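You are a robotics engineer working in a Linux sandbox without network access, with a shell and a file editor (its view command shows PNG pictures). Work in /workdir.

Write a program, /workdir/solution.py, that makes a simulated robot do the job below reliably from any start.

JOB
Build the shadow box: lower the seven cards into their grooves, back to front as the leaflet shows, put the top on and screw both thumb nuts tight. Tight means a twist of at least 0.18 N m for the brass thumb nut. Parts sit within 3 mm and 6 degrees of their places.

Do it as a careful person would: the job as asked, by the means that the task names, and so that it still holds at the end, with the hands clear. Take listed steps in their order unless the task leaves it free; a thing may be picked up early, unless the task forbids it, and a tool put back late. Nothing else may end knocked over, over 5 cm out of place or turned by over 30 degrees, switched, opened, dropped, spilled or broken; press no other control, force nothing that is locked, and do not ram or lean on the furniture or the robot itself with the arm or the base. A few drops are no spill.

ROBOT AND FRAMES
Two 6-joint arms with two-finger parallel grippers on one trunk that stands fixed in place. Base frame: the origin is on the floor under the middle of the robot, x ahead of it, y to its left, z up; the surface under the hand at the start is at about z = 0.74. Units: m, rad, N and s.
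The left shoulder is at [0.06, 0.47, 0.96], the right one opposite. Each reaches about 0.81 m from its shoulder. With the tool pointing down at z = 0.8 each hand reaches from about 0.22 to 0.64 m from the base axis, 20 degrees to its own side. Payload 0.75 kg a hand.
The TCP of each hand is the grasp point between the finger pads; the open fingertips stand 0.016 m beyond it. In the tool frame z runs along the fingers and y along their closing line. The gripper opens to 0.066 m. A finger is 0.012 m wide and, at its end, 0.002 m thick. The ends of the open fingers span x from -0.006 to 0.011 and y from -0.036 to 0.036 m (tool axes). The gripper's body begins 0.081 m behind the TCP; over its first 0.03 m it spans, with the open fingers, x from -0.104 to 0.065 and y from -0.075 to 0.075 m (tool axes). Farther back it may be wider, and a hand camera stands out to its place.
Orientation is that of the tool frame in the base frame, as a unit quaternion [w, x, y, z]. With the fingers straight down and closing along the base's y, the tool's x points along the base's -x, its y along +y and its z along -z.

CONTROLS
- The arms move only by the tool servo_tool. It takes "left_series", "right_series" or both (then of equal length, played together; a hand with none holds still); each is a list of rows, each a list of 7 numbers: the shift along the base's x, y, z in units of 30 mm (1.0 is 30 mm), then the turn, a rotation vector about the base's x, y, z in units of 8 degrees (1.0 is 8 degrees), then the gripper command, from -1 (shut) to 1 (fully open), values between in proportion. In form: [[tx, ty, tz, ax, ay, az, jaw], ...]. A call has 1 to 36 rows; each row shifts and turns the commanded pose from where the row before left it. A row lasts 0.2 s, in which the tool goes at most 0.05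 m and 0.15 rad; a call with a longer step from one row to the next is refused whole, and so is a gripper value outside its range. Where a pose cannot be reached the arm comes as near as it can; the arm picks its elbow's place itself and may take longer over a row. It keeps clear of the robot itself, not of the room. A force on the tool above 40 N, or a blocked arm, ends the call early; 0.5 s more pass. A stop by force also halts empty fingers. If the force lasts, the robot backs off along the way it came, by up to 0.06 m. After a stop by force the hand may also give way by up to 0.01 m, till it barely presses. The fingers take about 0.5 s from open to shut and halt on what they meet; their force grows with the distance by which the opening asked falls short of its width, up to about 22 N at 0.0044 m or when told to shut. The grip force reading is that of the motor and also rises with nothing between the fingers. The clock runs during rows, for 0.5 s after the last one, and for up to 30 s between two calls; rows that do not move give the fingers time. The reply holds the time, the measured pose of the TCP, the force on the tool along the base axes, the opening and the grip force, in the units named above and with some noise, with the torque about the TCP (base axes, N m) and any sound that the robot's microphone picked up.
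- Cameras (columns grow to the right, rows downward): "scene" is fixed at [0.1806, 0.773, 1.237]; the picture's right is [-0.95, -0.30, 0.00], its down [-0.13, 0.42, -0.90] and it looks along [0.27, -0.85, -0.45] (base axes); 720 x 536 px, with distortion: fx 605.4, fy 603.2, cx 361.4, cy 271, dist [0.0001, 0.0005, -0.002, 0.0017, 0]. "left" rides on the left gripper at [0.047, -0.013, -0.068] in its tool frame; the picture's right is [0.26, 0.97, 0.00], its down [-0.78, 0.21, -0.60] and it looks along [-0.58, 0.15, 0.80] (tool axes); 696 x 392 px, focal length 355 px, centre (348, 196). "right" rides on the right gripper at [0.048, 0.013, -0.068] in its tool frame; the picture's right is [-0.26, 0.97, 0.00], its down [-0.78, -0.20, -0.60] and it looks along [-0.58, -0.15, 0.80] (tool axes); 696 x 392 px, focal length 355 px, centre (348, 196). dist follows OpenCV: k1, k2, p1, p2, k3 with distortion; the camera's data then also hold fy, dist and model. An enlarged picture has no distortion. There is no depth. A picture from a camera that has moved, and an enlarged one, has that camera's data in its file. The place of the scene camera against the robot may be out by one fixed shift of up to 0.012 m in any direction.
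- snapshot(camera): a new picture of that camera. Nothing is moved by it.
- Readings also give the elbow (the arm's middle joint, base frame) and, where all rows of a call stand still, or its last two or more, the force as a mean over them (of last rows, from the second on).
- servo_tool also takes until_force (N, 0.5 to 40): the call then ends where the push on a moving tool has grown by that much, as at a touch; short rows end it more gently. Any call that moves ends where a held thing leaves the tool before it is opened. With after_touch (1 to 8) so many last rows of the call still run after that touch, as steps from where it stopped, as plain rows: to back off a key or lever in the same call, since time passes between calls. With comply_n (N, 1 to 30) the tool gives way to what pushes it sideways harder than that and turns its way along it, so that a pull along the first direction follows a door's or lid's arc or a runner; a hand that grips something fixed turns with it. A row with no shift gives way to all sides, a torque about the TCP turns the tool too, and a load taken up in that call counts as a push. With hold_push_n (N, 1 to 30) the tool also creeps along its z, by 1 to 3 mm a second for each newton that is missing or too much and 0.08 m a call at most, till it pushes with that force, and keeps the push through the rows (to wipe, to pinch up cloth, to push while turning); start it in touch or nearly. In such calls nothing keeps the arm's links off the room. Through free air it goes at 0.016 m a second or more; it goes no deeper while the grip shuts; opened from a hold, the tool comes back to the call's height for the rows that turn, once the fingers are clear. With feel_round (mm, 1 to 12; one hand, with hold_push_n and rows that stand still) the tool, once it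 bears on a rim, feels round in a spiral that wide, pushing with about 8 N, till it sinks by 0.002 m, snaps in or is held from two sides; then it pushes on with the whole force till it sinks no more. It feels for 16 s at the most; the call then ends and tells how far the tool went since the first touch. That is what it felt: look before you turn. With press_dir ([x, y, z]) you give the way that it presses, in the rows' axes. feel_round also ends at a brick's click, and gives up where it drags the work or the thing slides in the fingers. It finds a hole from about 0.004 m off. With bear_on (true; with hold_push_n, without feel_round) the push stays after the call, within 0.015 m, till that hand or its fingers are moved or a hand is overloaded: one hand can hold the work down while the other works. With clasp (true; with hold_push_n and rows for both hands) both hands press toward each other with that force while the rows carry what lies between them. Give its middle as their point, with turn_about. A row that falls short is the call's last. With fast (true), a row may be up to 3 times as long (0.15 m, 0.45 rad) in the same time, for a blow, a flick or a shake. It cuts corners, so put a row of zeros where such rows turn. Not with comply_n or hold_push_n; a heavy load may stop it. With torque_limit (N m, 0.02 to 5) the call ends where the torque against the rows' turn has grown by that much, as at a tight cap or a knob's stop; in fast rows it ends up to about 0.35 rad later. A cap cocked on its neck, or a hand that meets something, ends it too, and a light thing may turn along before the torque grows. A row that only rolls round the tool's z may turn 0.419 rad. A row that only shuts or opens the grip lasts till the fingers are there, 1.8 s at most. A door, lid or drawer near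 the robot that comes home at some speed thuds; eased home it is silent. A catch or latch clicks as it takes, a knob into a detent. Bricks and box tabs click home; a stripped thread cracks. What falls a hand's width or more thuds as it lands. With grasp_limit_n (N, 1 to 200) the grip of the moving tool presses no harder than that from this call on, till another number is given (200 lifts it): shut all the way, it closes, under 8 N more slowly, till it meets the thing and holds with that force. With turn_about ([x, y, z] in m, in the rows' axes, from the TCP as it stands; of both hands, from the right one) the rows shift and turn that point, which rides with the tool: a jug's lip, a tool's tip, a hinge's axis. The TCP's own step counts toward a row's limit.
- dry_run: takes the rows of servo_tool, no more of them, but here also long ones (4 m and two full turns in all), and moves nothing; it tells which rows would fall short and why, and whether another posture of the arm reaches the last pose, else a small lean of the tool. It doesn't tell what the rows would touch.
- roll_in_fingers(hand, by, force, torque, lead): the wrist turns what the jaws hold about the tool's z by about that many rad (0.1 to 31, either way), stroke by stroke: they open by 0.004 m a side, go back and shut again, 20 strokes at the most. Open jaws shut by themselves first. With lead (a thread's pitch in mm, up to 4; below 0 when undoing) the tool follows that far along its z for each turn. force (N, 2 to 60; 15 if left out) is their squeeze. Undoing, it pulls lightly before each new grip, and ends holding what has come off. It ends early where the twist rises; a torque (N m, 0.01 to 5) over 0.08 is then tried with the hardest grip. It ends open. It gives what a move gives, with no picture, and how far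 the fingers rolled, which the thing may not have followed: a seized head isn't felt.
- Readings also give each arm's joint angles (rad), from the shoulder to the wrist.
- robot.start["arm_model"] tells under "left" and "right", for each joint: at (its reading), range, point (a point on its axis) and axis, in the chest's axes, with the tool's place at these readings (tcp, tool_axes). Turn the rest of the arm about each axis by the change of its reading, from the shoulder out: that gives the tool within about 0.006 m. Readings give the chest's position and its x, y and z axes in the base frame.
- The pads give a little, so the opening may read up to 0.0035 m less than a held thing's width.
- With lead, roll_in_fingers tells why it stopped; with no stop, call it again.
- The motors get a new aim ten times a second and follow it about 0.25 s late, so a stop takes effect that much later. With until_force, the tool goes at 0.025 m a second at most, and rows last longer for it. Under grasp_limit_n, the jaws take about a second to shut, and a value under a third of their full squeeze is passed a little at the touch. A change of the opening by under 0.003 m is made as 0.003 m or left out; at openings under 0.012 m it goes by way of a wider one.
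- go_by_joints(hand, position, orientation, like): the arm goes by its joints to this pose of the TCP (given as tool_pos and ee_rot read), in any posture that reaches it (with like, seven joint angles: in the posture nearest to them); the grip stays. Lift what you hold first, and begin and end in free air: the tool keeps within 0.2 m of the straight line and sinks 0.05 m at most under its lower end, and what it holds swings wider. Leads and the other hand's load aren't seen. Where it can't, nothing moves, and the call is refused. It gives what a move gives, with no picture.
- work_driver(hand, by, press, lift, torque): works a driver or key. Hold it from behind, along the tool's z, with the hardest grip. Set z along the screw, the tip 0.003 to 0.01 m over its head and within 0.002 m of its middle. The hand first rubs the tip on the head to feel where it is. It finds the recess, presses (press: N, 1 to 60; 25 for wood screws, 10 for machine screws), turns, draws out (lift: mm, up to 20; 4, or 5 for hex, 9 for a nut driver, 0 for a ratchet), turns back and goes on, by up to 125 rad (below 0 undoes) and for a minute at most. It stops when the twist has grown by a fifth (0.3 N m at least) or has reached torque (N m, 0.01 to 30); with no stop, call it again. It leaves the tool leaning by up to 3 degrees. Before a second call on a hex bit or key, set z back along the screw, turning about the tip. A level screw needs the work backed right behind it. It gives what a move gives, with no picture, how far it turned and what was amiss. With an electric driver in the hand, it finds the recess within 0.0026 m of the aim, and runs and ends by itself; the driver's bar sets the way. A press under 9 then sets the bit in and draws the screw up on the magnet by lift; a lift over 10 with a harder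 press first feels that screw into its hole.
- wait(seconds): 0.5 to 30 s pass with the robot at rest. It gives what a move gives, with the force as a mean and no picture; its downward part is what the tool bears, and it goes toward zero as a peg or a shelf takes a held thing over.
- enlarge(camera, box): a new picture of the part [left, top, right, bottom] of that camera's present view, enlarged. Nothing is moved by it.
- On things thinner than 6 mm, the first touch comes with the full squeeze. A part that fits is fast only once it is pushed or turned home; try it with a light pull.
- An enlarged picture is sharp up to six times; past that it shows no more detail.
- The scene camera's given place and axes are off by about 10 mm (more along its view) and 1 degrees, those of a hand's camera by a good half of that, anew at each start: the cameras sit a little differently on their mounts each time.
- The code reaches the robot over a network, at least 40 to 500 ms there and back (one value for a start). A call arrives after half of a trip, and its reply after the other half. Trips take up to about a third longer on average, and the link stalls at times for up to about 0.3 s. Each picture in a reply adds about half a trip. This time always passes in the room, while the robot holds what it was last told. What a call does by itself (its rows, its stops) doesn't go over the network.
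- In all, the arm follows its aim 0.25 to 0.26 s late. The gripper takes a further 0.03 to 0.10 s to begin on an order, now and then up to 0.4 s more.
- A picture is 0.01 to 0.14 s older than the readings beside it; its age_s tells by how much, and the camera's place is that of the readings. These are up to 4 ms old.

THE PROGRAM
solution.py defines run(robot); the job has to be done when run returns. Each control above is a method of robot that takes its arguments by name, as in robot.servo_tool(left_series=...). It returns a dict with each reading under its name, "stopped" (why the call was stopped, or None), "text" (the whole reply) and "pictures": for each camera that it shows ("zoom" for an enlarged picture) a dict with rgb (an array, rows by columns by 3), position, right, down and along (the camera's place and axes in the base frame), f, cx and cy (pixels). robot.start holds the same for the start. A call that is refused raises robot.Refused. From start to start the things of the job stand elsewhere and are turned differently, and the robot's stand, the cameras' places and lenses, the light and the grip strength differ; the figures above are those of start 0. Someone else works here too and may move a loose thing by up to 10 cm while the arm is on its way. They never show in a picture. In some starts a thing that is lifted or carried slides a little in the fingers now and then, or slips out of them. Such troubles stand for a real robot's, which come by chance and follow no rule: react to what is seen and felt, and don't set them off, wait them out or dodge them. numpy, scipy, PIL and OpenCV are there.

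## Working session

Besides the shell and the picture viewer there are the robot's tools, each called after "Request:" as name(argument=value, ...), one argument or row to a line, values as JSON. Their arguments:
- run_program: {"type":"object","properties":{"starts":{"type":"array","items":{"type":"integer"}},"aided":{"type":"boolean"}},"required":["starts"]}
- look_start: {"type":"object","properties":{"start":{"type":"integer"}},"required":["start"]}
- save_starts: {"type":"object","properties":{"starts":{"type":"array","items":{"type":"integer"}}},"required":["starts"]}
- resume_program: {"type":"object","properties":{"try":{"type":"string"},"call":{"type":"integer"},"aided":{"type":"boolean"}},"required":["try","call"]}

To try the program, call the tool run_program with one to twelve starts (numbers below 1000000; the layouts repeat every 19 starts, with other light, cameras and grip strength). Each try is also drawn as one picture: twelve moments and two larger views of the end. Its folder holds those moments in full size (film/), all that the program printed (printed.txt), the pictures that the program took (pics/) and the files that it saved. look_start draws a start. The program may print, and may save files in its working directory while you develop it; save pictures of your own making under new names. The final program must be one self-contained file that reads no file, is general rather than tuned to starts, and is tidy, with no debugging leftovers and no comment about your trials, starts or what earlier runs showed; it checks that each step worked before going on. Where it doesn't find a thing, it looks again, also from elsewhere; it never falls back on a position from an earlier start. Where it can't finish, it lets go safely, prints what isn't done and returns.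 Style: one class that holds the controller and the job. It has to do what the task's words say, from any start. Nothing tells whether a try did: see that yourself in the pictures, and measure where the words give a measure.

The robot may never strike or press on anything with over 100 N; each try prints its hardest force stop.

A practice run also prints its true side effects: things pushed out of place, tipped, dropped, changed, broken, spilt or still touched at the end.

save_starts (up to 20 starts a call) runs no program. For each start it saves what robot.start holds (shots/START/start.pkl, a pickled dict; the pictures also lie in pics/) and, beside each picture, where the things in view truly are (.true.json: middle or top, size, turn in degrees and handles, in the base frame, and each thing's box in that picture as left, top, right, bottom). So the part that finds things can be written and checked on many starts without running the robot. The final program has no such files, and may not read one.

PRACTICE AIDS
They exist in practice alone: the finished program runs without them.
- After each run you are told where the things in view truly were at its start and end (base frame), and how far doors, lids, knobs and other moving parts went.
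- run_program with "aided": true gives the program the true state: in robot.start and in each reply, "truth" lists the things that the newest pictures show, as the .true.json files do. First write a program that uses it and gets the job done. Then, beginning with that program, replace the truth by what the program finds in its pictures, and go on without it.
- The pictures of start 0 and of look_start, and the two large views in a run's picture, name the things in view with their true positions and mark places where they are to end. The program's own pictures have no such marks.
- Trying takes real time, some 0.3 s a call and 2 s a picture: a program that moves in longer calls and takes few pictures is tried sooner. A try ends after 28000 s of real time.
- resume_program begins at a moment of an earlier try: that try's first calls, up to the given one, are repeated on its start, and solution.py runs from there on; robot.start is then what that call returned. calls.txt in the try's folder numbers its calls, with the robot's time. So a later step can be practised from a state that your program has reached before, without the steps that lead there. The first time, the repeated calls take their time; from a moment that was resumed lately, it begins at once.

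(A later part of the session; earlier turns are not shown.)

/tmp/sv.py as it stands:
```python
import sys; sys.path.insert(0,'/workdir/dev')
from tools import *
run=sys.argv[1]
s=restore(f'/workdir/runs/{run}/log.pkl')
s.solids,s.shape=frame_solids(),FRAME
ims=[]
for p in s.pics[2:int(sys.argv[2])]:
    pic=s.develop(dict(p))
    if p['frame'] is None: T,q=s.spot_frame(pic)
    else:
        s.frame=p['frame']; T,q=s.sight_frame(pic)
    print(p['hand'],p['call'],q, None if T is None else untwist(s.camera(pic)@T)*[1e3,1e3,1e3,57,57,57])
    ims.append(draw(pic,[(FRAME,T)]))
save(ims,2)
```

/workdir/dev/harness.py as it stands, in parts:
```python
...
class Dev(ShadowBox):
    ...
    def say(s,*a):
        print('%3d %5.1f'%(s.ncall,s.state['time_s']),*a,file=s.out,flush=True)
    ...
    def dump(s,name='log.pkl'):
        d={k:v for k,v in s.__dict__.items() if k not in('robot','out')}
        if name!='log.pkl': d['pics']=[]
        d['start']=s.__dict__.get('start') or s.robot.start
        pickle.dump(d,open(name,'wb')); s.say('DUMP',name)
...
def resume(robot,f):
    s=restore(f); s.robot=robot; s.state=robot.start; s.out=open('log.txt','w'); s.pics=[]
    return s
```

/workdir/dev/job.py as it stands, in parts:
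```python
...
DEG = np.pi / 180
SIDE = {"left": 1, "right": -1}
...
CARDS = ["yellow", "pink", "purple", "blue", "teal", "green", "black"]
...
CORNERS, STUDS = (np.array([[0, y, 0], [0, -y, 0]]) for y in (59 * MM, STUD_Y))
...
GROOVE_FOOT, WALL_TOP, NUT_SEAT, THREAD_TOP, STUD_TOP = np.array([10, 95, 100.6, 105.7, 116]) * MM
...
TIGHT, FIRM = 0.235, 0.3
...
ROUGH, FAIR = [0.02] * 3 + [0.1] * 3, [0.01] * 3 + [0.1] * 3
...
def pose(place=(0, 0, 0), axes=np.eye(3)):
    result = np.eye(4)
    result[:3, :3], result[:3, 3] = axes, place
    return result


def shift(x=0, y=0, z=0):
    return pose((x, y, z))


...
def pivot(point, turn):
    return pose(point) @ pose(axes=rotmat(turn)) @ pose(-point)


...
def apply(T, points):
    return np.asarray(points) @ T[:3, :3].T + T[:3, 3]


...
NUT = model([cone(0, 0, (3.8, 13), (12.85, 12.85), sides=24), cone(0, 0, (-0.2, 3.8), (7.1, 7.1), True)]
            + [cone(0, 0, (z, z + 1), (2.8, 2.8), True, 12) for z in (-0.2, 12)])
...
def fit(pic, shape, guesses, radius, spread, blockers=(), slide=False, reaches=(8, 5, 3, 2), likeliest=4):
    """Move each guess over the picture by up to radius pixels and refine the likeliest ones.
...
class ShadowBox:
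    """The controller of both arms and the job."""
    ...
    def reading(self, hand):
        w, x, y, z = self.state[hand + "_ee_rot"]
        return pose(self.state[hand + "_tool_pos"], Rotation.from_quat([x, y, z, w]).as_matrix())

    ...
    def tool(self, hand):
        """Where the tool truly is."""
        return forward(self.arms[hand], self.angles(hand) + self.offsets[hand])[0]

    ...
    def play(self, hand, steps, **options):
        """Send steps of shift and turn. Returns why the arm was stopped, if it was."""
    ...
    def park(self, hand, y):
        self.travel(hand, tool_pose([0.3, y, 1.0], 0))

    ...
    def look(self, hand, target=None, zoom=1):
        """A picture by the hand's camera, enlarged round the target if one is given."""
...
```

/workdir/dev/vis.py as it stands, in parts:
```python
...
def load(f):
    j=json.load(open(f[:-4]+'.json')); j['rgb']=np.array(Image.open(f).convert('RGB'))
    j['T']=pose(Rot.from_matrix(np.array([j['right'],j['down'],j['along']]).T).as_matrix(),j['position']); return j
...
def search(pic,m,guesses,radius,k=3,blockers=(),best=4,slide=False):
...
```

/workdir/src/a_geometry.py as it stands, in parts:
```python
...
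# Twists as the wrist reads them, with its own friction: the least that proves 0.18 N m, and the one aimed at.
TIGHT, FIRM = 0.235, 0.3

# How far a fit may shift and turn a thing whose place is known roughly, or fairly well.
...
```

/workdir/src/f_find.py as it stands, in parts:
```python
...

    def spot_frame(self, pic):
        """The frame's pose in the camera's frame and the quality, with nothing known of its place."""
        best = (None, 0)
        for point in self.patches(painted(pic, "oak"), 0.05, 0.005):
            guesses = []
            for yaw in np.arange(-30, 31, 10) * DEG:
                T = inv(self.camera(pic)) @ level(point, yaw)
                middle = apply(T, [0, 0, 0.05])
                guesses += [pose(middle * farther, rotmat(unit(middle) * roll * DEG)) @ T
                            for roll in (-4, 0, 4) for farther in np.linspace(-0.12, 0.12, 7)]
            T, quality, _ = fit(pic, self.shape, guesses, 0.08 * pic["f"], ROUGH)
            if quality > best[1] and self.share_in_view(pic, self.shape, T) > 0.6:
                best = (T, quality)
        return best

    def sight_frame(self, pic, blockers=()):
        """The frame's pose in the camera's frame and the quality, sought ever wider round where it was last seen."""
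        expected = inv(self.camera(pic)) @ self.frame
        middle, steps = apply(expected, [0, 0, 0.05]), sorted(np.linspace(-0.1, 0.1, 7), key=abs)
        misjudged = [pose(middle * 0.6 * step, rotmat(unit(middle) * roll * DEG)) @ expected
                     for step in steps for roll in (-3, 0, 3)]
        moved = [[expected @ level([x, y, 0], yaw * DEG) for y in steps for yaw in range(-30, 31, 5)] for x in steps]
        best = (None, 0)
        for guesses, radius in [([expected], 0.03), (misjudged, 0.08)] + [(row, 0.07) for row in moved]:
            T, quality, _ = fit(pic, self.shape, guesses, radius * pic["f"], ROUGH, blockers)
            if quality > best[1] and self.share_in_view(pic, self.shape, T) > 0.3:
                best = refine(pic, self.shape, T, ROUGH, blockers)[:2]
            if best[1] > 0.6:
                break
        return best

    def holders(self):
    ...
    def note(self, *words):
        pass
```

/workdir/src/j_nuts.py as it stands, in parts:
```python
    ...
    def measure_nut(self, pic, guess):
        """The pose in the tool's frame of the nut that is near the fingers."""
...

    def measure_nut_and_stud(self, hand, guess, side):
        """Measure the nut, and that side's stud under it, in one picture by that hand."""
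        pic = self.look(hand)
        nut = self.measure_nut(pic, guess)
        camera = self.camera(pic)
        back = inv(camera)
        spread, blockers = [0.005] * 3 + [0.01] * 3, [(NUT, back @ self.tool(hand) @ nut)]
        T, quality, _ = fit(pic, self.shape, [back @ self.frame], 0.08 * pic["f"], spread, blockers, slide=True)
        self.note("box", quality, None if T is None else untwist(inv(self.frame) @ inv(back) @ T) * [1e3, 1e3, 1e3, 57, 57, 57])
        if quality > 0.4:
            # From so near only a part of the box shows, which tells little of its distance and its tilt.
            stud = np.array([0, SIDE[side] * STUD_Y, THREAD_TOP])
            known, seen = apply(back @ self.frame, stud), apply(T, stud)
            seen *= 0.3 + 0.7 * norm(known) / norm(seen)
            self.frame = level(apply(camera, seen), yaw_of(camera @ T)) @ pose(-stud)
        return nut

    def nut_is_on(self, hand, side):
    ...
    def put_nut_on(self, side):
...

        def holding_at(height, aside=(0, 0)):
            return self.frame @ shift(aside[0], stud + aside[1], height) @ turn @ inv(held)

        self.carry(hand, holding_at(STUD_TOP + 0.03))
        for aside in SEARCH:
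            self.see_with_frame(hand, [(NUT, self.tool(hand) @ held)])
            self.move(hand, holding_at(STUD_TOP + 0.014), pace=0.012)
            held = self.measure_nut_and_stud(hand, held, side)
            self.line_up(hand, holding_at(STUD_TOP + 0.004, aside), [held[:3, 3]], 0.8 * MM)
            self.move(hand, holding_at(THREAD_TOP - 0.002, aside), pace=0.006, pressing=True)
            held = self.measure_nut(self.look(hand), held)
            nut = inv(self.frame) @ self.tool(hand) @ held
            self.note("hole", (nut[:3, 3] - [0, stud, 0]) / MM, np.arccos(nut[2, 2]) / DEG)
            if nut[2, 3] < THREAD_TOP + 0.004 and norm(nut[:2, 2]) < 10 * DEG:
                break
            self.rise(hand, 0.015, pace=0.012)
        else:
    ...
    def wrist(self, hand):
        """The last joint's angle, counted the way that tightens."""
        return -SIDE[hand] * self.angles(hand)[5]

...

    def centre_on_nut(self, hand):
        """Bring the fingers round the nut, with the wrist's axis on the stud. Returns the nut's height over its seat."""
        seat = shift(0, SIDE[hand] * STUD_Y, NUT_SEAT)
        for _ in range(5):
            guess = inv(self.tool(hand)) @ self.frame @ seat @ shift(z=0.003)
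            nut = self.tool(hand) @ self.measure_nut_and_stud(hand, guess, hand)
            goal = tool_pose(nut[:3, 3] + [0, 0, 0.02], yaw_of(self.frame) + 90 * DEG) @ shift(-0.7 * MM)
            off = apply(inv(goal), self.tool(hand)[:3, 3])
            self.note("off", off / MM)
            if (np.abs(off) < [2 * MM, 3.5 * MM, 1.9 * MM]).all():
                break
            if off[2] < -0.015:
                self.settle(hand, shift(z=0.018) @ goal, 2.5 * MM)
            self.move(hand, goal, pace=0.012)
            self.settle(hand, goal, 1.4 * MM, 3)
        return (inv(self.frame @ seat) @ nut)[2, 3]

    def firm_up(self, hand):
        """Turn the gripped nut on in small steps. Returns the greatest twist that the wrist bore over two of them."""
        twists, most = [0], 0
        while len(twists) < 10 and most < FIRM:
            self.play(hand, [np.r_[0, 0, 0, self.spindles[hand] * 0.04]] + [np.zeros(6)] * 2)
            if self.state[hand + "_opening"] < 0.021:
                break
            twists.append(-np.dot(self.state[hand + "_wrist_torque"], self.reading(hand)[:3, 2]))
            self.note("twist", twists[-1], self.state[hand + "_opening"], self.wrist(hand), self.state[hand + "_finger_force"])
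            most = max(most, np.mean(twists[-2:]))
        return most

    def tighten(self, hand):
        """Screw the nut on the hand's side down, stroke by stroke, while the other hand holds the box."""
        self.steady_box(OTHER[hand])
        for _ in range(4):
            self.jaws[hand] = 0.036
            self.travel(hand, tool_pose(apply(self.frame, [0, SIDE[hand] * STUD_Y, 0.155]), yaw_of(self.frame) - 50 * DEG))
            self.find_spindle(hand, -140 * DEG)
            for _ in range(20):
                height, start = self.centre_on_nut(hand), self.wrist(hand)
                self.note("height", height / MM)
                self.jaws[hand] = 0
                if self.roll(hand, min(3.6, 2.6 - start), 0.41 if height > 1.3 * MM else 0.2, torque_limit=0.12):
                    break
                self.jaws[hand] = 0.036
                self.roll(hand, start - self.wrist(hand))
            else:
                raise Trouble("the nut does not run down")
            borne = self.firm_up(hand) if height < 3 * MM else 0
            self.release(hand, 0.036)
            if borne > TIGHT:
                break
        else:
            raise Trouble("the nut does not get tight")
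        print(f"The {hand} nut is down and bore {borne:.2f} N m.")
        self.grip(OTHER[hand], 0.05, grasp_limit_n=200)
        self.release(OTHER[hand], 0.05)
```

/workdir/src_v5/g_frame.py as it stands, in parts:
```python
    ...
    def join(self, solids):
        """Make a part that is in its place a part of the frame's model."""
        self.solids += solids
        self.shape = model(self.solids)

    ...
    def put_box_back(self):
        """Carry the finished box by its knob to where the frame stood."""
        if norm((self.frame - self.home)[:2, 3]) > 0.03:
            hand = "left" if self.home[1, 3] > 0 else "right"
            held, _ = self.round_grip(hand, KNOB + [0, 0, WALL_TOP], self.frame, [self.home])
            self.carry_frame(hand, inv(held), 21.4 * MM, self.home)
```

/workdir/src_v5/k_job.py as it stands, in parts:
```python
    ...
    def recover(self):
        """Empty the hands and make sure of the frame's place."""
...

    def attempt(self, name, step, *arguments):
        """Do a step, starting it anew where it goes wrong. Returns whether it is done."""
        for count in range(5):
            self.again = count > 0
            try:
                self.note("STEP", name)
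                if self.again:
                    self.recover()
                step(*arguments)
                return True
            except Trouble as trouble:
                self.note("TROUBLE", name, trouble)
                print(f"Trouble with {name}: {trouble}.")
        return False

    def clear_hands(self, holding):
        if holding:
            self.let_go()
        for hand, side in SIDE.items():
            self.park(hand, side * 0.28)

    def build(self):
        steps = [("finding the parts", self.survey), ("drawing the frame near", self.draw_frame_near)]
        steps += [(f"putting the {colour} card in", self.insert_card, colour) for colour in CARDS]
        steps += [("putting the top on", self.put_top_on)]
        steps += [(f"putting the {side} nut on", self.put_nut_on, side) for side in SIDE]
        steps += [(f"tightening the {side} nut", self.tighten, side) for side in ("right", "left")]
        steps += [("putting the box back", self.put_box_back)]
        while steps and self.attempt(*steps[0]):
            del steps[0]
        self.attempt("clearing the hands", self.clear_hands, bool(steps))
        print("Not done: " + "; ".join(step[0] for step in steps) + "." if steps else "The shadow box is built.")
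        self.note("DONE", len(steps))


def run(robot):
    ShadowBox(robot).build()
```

```bash
cd /workdir && cp -r src src_v6 && python3 - <<'E'
def sub(p,old,new,cnt=1):
    s=open(p).read(); assert s.count(old)==cnt,(p,old,s.count(old)); open(p,'w').write(s.replace(old,new))
p='src/f_find.py'
sub(p,'''    def spot_frame(self, pic):
''','''    def tilt_into_place(self, pic, T, quality, blockers=()):
        """Fit the frame anew from tilted starts while that helps, since a poor fit may rest on the wrong edges."""
        while 0.2 < quality < 0.72:
            middle = apply(T, [0, 0, 0.05])
            guesses = [pose(middle * farther) @ pivot(middle, np.array(turn) * DEG) @ T
                       for farther in (-0.03, 0, 0.03) for turn in product((-3, 0, 3), repeat=3)]
            tilted, share, _ = fit(pic, self.shape, guesses, 0.02 * pic["f"], ROUGH, blockers, likeliest=6)
            if share < quality + 0.02:
                break
            T, quality = tilted, share
        return T, quality

    def spot_frame(self, pic):
''')
sub(p,'''                best = (T, quality)
        return best
''','''                best = (T, quality)
        return self.tilt_into_place(pic, *best)
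''')
sub(p,'''            if best[1] > 0.6:
                break
        return best
''','''            if best[1] > 0.6:
                break
        return self.tilt_into_place(pic, *best, blockers)
''')
p='src/j_nuts.py'
sub(p,'''    def measure_nut_and_stud(self, hand, guess, side):
        """Measure the nut, and that side's stud under it, in one picture by that hand."""
        pic = self.look(hand)
        nut = self.measure_nut(pic, guess)
        camera = self.camera(pic)
        back = inv(camera)
        spread, blockers = [0.005] * 3 + [0.01] * 3, [(NUT, back @ self.tool(hand) @ nut)]
''','''    def measure_stud(self, pic, side, nut):
        """Correct the frame's place by a picture that shows that side's stud under the nut."""
        camera = self.camera(pic)
        back = inv(camera)
        spread, blockers = [0.005] * 3 + [0.01] * 3, [(NUT, back @ nut)]
''')
sub(p,''' @ pose(-stud)
        return nut
''',''' @ pose(-stud)
''')
sub(p,'''            held = self.measure_nut_and_stud(hand, held, side)
''','''            pic = self.look(hand)
            held = self.measure_nut(pic, held)
            self.measure_stud(pic, side, self.tool(hand) @ held)
''')
sub(p,'''    def centre_on_nut(self, hand):
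''','''    def follow_nut(self, nut, seat):
        """Correct the frame's place by a nut that is on its thread. Returns the nut's height over its seat."""
        off = apply(inv(self.frame @ seat), nut[:3, 3])
        height = np.clip(off[2], 0, THREAD_TOP - NUT_SEAT)
        self.frame = self.frame @ pose(off - [0, 0, height])
        return height

    def centre_on_nut(self, hand):
''')
sub(p,'''            guess = inv(self.tool(hand)) @ self.frame @ seat @ shift(z=0.003)
            nut = self.tool(hand) @ self.measure_nut_and_stud(hand, guess, hand)
''','''            pic = self.look(hand)
            nut = self.tool(hand) @ self.measure_nut(pic, inv(self.tool(hand)) @ self.frame @ seat @ shift(z=0.003))
            self.follow_nut(nut, seat)
            self.measure_stud(pic, hand, nut)
            height = self.follow_nut(nut, seat)
''')
sub(p,'''        return (inv(self.frame @ seat) @ nut)[2, 3]
''','''        return height
''')
sub(p,'while len(twists) < 10 and most < FIRM:','while len(twists) < 25 and most < FIRM and self.wrist(hand) < 2.95:')
p='src/g_frame.py'
sub(p,'if norm((self.frame - self.home)[:2, 3]) > 0.03:','if norm(apply(self.frame - self.home, STUDS)[:, :2], axis=1).max() > 0.027:')
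p='src/k_job.py'
s=open(p).read()
s=s[:s.index('    def attempt(')]+'''    def attempt(self, name, step, *arguments):
        """Do a step, starting it anew where it goes wrong. Returns whether it is done."""
        for _ in range(5):
            try:
                self.note("STEP", name)
                if self.again:
                    self.recover()
                step(*arguments)
                self.again = False
                return True
            except Trouble as trouble:
                self.note("TROUBLE", name, trouble)
                print(f"Trouble with {name}: {trouble}.")
                self.again = True
        return False

    def clear_hands(self):
        for hand, side in SIDE.items():
            self.park(hand, side * 0.28)

    def build(self):
        """Assemble the box, where each step needs the one before, and then do the steps that finish it."""
        steps = [("finding the parts", self.survey), ("drawing the frame near", self.draw_frame_near)]
        steps += [(f"putting the {colour} card in", self.insert_card, colour) for colour in CARDS]
        steps += [("putting the top on", self.put_top_on)]
        steps += [(f"putting the {side} nut on", self.put_nut_on, side) for side in SIDE]
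        finish = [(f"tightening the {side} nut", self.tighten, side) for side in ("right", "left")]
        finish += [("putting the box back", self.put_box_back)]
        while steps and self.attempt(*steps[0]):
            del steps[0]
        undone = steps + finish if steps else [step for step in finish if not self.attempt(*step)]
        self.attempt("clearing the hands", self.clear_hands)
        print("Not done: " + "; ".join(step[0] for step in undone) + "." if undone else "The shadow box is built.")
        self.note("DONE", len(undone))


def run(robot):
    ShadowBox(robot).build()
'''
open(p,'w').write(s)
E
python3 dev/build.py; python3 - <<'E'
import pickle
d=pickle.load(open('/workdir/runs/047_start237/log.pkl','rb'))
print(d['start']['arm_model']['left']['range'])
E
python3 /tmp/sv.py 047_start238 9; grep -E "^ *(37[0-4]|46[0-3]|49[01]) " runs/047_start237/calls.txt | cut -c1-120; grep -E "^ *(489|49[0-2]) " runs/047_start238/calls.txt | cut -c1-120; head -3 runs/047_start237/calls.txt | cut -c1-160
```

```text
[[-3.05433, 3.05433], [-1.81514, 1.22173], [0.0, 0.0], [0.03491, 3.10669], [-3.05433, 3.05433], [-1.8326, 2.19911], [-3.05433, 3.05433]]
left 6 0.761634799660824 [559.62  -3.39 752.18  -0.64  -2.53  -1.17]
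right 8 0.7525094899870414 [554.61   1.28 746.94   0.05  -0.09  -1.22]
left 11 0.7745513941859604 [556.44   0.87 746.87  -0.07  -2.54  -1.34]
left 13 0.7503343270185882 [555.68   5.72 741.13  -0.22  -2.3   -0.49]
left 15 0.8497674206040013 [555.82   1.24 747.22  -0.28  -2.59  -1.21]
right 18 0.778020868731137 [554.25   1.07 747.24  -0.06  -0.    -1.32]
right 20 0.7196683530682458 [554.72   1.81 746.76   0.09  -0.19  -1.15]
370 676.2 s servo_tool
371 677.4 s servo_tool
372 678.5 s servo_tool
373 680.3 s servo_tool
374 684.2 s servo_tool
460 840.8 s servo_tool
461 842.3 s servo_tool
462 842.6 s snapshot
463 844.6 s servo_tool
490 887.7 s servo_tool
491 889.1 s servo_tool
489 734.2 s servo_tool
490 735.0 s servo_tool
491 736.6 s servo_tool
492 744.5 s servo_tool
1 2.3 s servo_tool
2 2.7 s snapshot
3 5.4 s servo_tool
```

```bash
cd /workdir && cat > solution.py <<'E'
import sys,os; sys.path.insert(0,'/workdir/dev')
from harness import *
START=int(os.getcwd().split('start')[-1].split('_')[0])
def run(robot):
    s=resume(robot,f'/workdir/runs/047_start{START}/log.pkl')
    s.taken={}; s.again=True; s.slack={h:np.zeros(6) for h in SIDE}
    try:
        print(s.attempt('tighten',s.tighten,'left'), s.attempt('back',s.put_box_back), s.attempt('clear',s.clear_hands))
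    finally: s.dump()
E
```

```text
(no output)
```

Request:
resume_program(
  try="047_start237",
  call=533,
)

```text
start 237: the program ran to its end; ended at 1076 s after 65 calls; force stops 0; side effects: none; picture: runs/048_start237/film.png
truly, at the start (base frame, m): black tree card middle [0.46, -0.18, 0.787], turned -90.0 degrees; green meadow card middle [0.455, 0.195, 0.787], turned -90.0 degrees; teal pine wood card middle [0.58, -0.18, 0.787], turned -90.0 degrees; blue hill card middle [0.515, 0.195, 0.787], turned -90.0 degrees; purple mountain card middle [0.52, -0.18, 0.787], turned -90.0 degrees; pink cloud card middle [0.395, 0.195, 0.787], turned -90.0 degrees; yellow sun card middle [0.575, 0.195, 0.787], turned -90.0 degrees; oak top with a knob middle [0.406, 0.357, 0.764], turned -112.0 degrees; brass thumb nut middle [0.555, -0.3, 0.751], turned 90.0 degrees; brass thumb nut middle [0.473, -0.295, 0.751], turned -165.0 degrees; grooved oak frame middle [0.499, 0.01, 0.802], turned -90.0 degrees; shadow box project tray middle [0.48, 0.01, 0.75], turned -90.0 degrees
truly, at the end (base frame, m): black tree card middle [0.475, 0.008, 0.797], turned -90.0 degrees; green meadow card middle [0.484, 0.008, 0.797], turned -90.0 degrees; teal pine wood card middle [0.493, 0.007, 0.797], turned -90.0 degrees; oak top with a knob middle [0.502, 0.007, 0.851], turned -91.0 degrees; brass thumb nut middle [0.502, -0.06, 0.852], turned 59.0 degrees; brass thumb nut middle [0.503, 0.074, 0.852], turned 165.0 degrees; grooved oak frame middle [0.502, 0.007, 0.802], turned -90.0 degrees; shadow box project tray middle [0.48, 0.01, 0.75], turned -90.0 degrees
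The left nut is down and bore 0.32 N m.
True True True
```

Request:
resume_program(
  try="047_start238",
  call=491,
)

```text
start 238: the program ran to its end; ended at 967 s after 143 calls; force stops 0; side effects: none; picture: runs/049_start238/film.png
truly, at the start (base frame, m): black tree card middle [0.51, -0.18, 0.787], turned -90.0 degrees; green meadow card middle [0.505, 0.195, 0.787], turned -90.0 degrees; teal pine wood card middle [0.63, -0.18, 0.787], turned -90.0 degrees; blue hill card middle [0.565, 0.195, 0.787], turned -90.0 degrees; purple mountain card middle [0.57, -0.18, 0.787], turned -90.0 degrees; pink cloud card middle [0.445, 0.195, 0.787], turned -90.0 degrees; yellow sun card middle [0.625, 0.195, 0.787], turned -90.0 degrees; oak top with a knob middle [0.477, 0.325, 0.763], turned 2.0 degrees; brass thumb nut middle [0.588, -0.32, 0.751], turned 67.0 degrees; brass thumb nut middle [0.535, -0.3, 0.751], turned 90.0 degrees; grooved oak frame middle [0.55, 0.01, 0.802], turned -90.0 degrees
truly, at the end (base frame, m): black tree card middle [0.527, 0.007, 0.797], turned -91.0 degrees; green meadow card middle [0.536, 0.007, 0.797], turned -91.0 degrees; teal pine wood card middle [0.545, 0.007, 0.797], turned -91.0 degrees; oak top with a knob middle [0.553, 0.007, 0.851], turned -91.0 degrees; brass thumb nut middle [0.553, -0.061, 0.852], turned 62.0 degrees; brass thumb nut middle [0.555, 0.073, 0.852], turned 126.0 degrees; grooved oak frame middle [0.554, 0.006, 0.802], turned -91.0 degrees; shadow box project tray middle [0.53, 0.01, 0.75], turned -90.0 degrees
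The left nut is down and bore 0.32 N m.
True True True
```

```bash
cd /workdir && grep -E "height|twist|STOP|TROUBLE" runs/048_start237/log.txt runs/049_start238/log.txt | cut -d: -f2- | cut -c1-90; cat > /tmp/tw.py <<'E'
import glob,re,numpy as np
rows=[]
for f in sorted(glob.glob('runs/04*_start*/log.txt')):
    cur=None
    for l in open(f):
        if 'torque grew' in l: cur=[]; rows.append((f[5:-8],cur))
        m=re.search(r' twist (\S+) (\S+) (\S+) (\S+)',l)
        if m and cur is not None: cur.append([float(x) for x in m.groups()])
n=[len(c) for _,c in rows]; print(np.bincount(n))
E
python3 /tmp/tw.py
```

```text
949 998.6 height 0.426
950 1001.0    servo_tool STOP stopped in row 3 (left hand): the torque grew by the amount 
951 1002.4 twist -0.002 0.024 -2.349 32.9
952 1003.8 twist -0.02 0.024 -2.301 33.2
953 1005.3 twist -0.042 0.024 -2.264 32.7
954 1006.7 twist -0.047 0.023 -2.221 33.7
955 1008.1 twist 0.072 0.023 -2.19 33.7
956 1009.6 twist 0.075 0.023 -2.147 33.4
957 1011.0 twist 0.162 0.023 -2.11 33.1
958 1012.5 twist 0.129 0.023 -2.073 32.6
959 1013.9 twist 0.177 0.023 -2.037 32.8
960 1015.4 twist 0.176 0.023 -1.995 33.3
961 1016.8 twist 0.175 0.023 -1.96 32.6
962 1018.2 twist 0.145 0.023 -1.921 32.6
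963 1019.8 twist 0.246 0.023 -1.882 32.5
964 1021.2 twist 0.26 0.023 -1.845 33.2
965 1022.7 twist 0.299 0.023 -1.805 32.9
966 1024.1 twist 0.26 0.023 -1.768 33.2
967 1025.5 twist 0.302 0.023 -1.73 33.2
968 1027.0 twist 0.329 0.023 -1.685 32.8
656 775.2 height 5.1
666 788.1 height 5.1
673 799.5 height 4.084
686 815.9 height 3.506
693 828.0 height 3.1
699 838.1 height 2.555
707 849.2 height 3.35
719 864.2 height 1.801
727 875.2 height 1.173
735 890.8 height 0.881
745 907.6 height 0.476
746 914.8    servo_tool STOP stopped in row 16 (left hand): the torque grew by the amount 
747 916.0 twist 0.19 0.023 0.309 32.9
748 917.2 twist 0.195 0.023 0.346 32.6
749 918.4 twist 0.235 0.023 0.384 33.2
750 919.6 twist 0.236 0.023 0.421 33.4
751 920.8 twist 0.269 0.023 0.462 32.9
752 922.0 twist 0.265 0.023 0.499 32.8
753 923.1 twist 0.307 0.023 0.544 33.0
754 924.4 twist 0.329 0.023 0.578 32.8
[ 1  1  2  4 11 17 18 25 19 64  0  0  0  0  0  0  0  0  1]
```

```bash
cd /workdir && cat > solution.py <<'E'
import sys,os; sys.path.insert(0,'/workdir/dev')
from harness import *
class D(Dev):
    def firm_up(s,hand):
        r=super().firm_up(hand); s.say('BEYOND')
        for _ in range(45):
            s.play(hand, [np.r_[0, 0, 0, s.spindles[hand] * 0.04]] + [np.zeros(6)] * 2)
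            s.note('twist',-np.dot(s.state[hand + "_wrist_torque"], s.reading(hand)[:3, 2]),s.state[hand + "_opening"], s.wrist(hand),[l for l in s.state['text'].split('\n') if 'sound' in l or 'crack' in l or 'heard' in l])
        return r
def run(robot):
    s=resume(robot,f'/workdir/runs/047_start237/log.pkl'); s.__class__=D
    s.taken={}; s.again=True; s.slack={h:np.zeros(6) for h in SIDE}
    try:
        print(s.attempt('tighten',s.tighten,'left'), s.attempt('clear',s.clear_hands))
    finally: s.dump()
E
```

```text
(no output)
```

Request:
resume_program(
  try="047_start237",
  call=533,
)

```text
start 237: the program ran to its end; ended at 1103 s after 90 calls; force stops 0; side effects: none; picture: runs/050_start237/film.png
truly, at the start (base frame, m): black tree card middle [0.46, -0.18, 0.787], turned -90.0 degrees; green meadow card middle [0.455, 0.195, 0.787], turned -90.0 degrees; teal pine wood card middle [0.58, -0.18, 0.787], turned -90.0 degrees; blue hill card middle [0.515, 0.195, 0.787], turned -90.0 degrees; purple mountain card middle [0.52, -0.18, 0.787], turned -90.0 degrees; pink cloud card middle [0.395, 0.195, 0.787], turned -90.0 degrees; yellow sun card middle [0.575, 0.195, 0.787], turned -90.0 degrees; oak top with a knob middle [0.406, 0.357, 0.764], turned -112.0 degrees; brass thumb nut middle [0.555, -0.3, 0.751], turned 90.0 degrees; brass thumb nut middle [0.473, -0.295, 0.751], turned -165.0 degrees; grooved oak frame middle [0.499, 0.01, 0.802], turned -90.0 degrees; shadow box project tray middle [0.48, 0.01, 0.75], turned -90.0 degrees
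truly, at the end (base frame, m): black tree card middle [0.41, -0.005, 0.797], turned -93.0 degrees; green meadow card middle [0.419, -0.005, 0.797], turned -93.0 degrees; teal pine wood card middle [0.428, -0.006, 0.797], turned -93.0 degrees; oak top with a knob middle [0.437, -0.006, 0.851], turned -94.0 degrees; brass thumb nut middle [0.434, -0.074, 0.852], turned 60.0 degrees; brass thumb nut middle [0.441, 0.06, 0.852], turned 146.0 degrees; grooved oak frame middle [0.437, -0.007, 0.802], turned -93.0 degrees; shadow box project tray middle [0.481, 0.01, 0.75], turned -90.0 degrees
The left nut is down and bore 0.32 N m.
True True
```

```bash
cd /workdir && grep -E "twist|BEYOND|TROUBLE" runs/050_start237/log.txt | awk '{printf "%s ", ($3=="twist")? $4"/"$5 ($7=="[]"||$7+0>0?"":$0) : $3}'; echo; grep -il "crack" runs/*/log.txt | head
```

```text
0.145/0.025 0.123/0.025 0.085/0.025 0.047/0.024 0.024/0.024 -0.057/0.024 -0.048/0.023 0.12/0.023 0.164/0.023 0.209/0.023 0.226/0.023 0.206/0.023 0.235/0.023 0.247/0.023 0.306/0.023 0.334/0.023 BEYOND 0.383/0.023 0.328/0.023 0.386/0.023 0.401/0.023 0.393/0.023 0.459/0.023 0.491/0.023 0.447/0.024 0.453/0.024 0.392/0.024 0.398/0.024 0.41/0.024 0.397/0.024 0.346/0.025 0.288/0.025 0.25/0.025 0.074/0.024 -0.068/0.024 -0.055/0.023 0.033/0.023 0.043/0.023 0.065/0.023 0.193/0.022 0.209/0.022 0.214/0.022 0.244/0.022 0.159/0.022 0.232/0.022 0.329/0.022 0.462/0.022 -0.208/0.019 -0.147/0.019 -0.09/0.018 -0.083/0.017 -0.017/0.017 -0.074/0.017 0.205/0.017 0.313/0.017 -0.104/0.015 -0.066/0.013 -0.029/0.012 -0.029/0.011 -0.011/0.01 0.075/0.009 0.069/0.009 
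```

```bash
cd /workdir && python3 - <<'E'
p='src/j_nuts.py'; s=open(p).read()
old=s[s.index('    def firm_up('):s.index('    def tighten(')]
new='''    def firm_up(self, hand):
        """Turn the gripped nut on in small steps, till it is firm or slips. Returns the most that two steps bore."""
        twists, most = [0], 0
        while len(twists) < 25 and most < FIRM and self.wrist(hand) < 2.95:
            self.play(hand, [np.r_[0, 0, 0, self.spindles[hand] * 0.04]] + [np.zeros(6)] * 2)
            twists.append(-np.dot(self.state[hand + "_wrist_torque"], self.reading(hand)[:3, 2]))
            self.note("twist", twists[-1], self.state[hand + "_opening"], self.wrist(hand), self.state[hand + "_finger_force"])
            if self.state[hand + "_opening"] < 0.021 or (most > TIGHT and twists[-1] < most - 0.1):
                break
            most = max(most, np.mean(twists[-2:]))
        return most

'''
open(p,'w').write(s.replace(old,new))
p='src/a_geometry.py'; s=open(p).read(); open(p,'w').write(s.replace('TIGHT, FIRM = 0.235, 0.3\n','TIGHT, FIRM = 0.235, 0.32\n'))
E
python3 dev/build.py; cp dev/devrun.py solution.py
```

```text
(no output)
```

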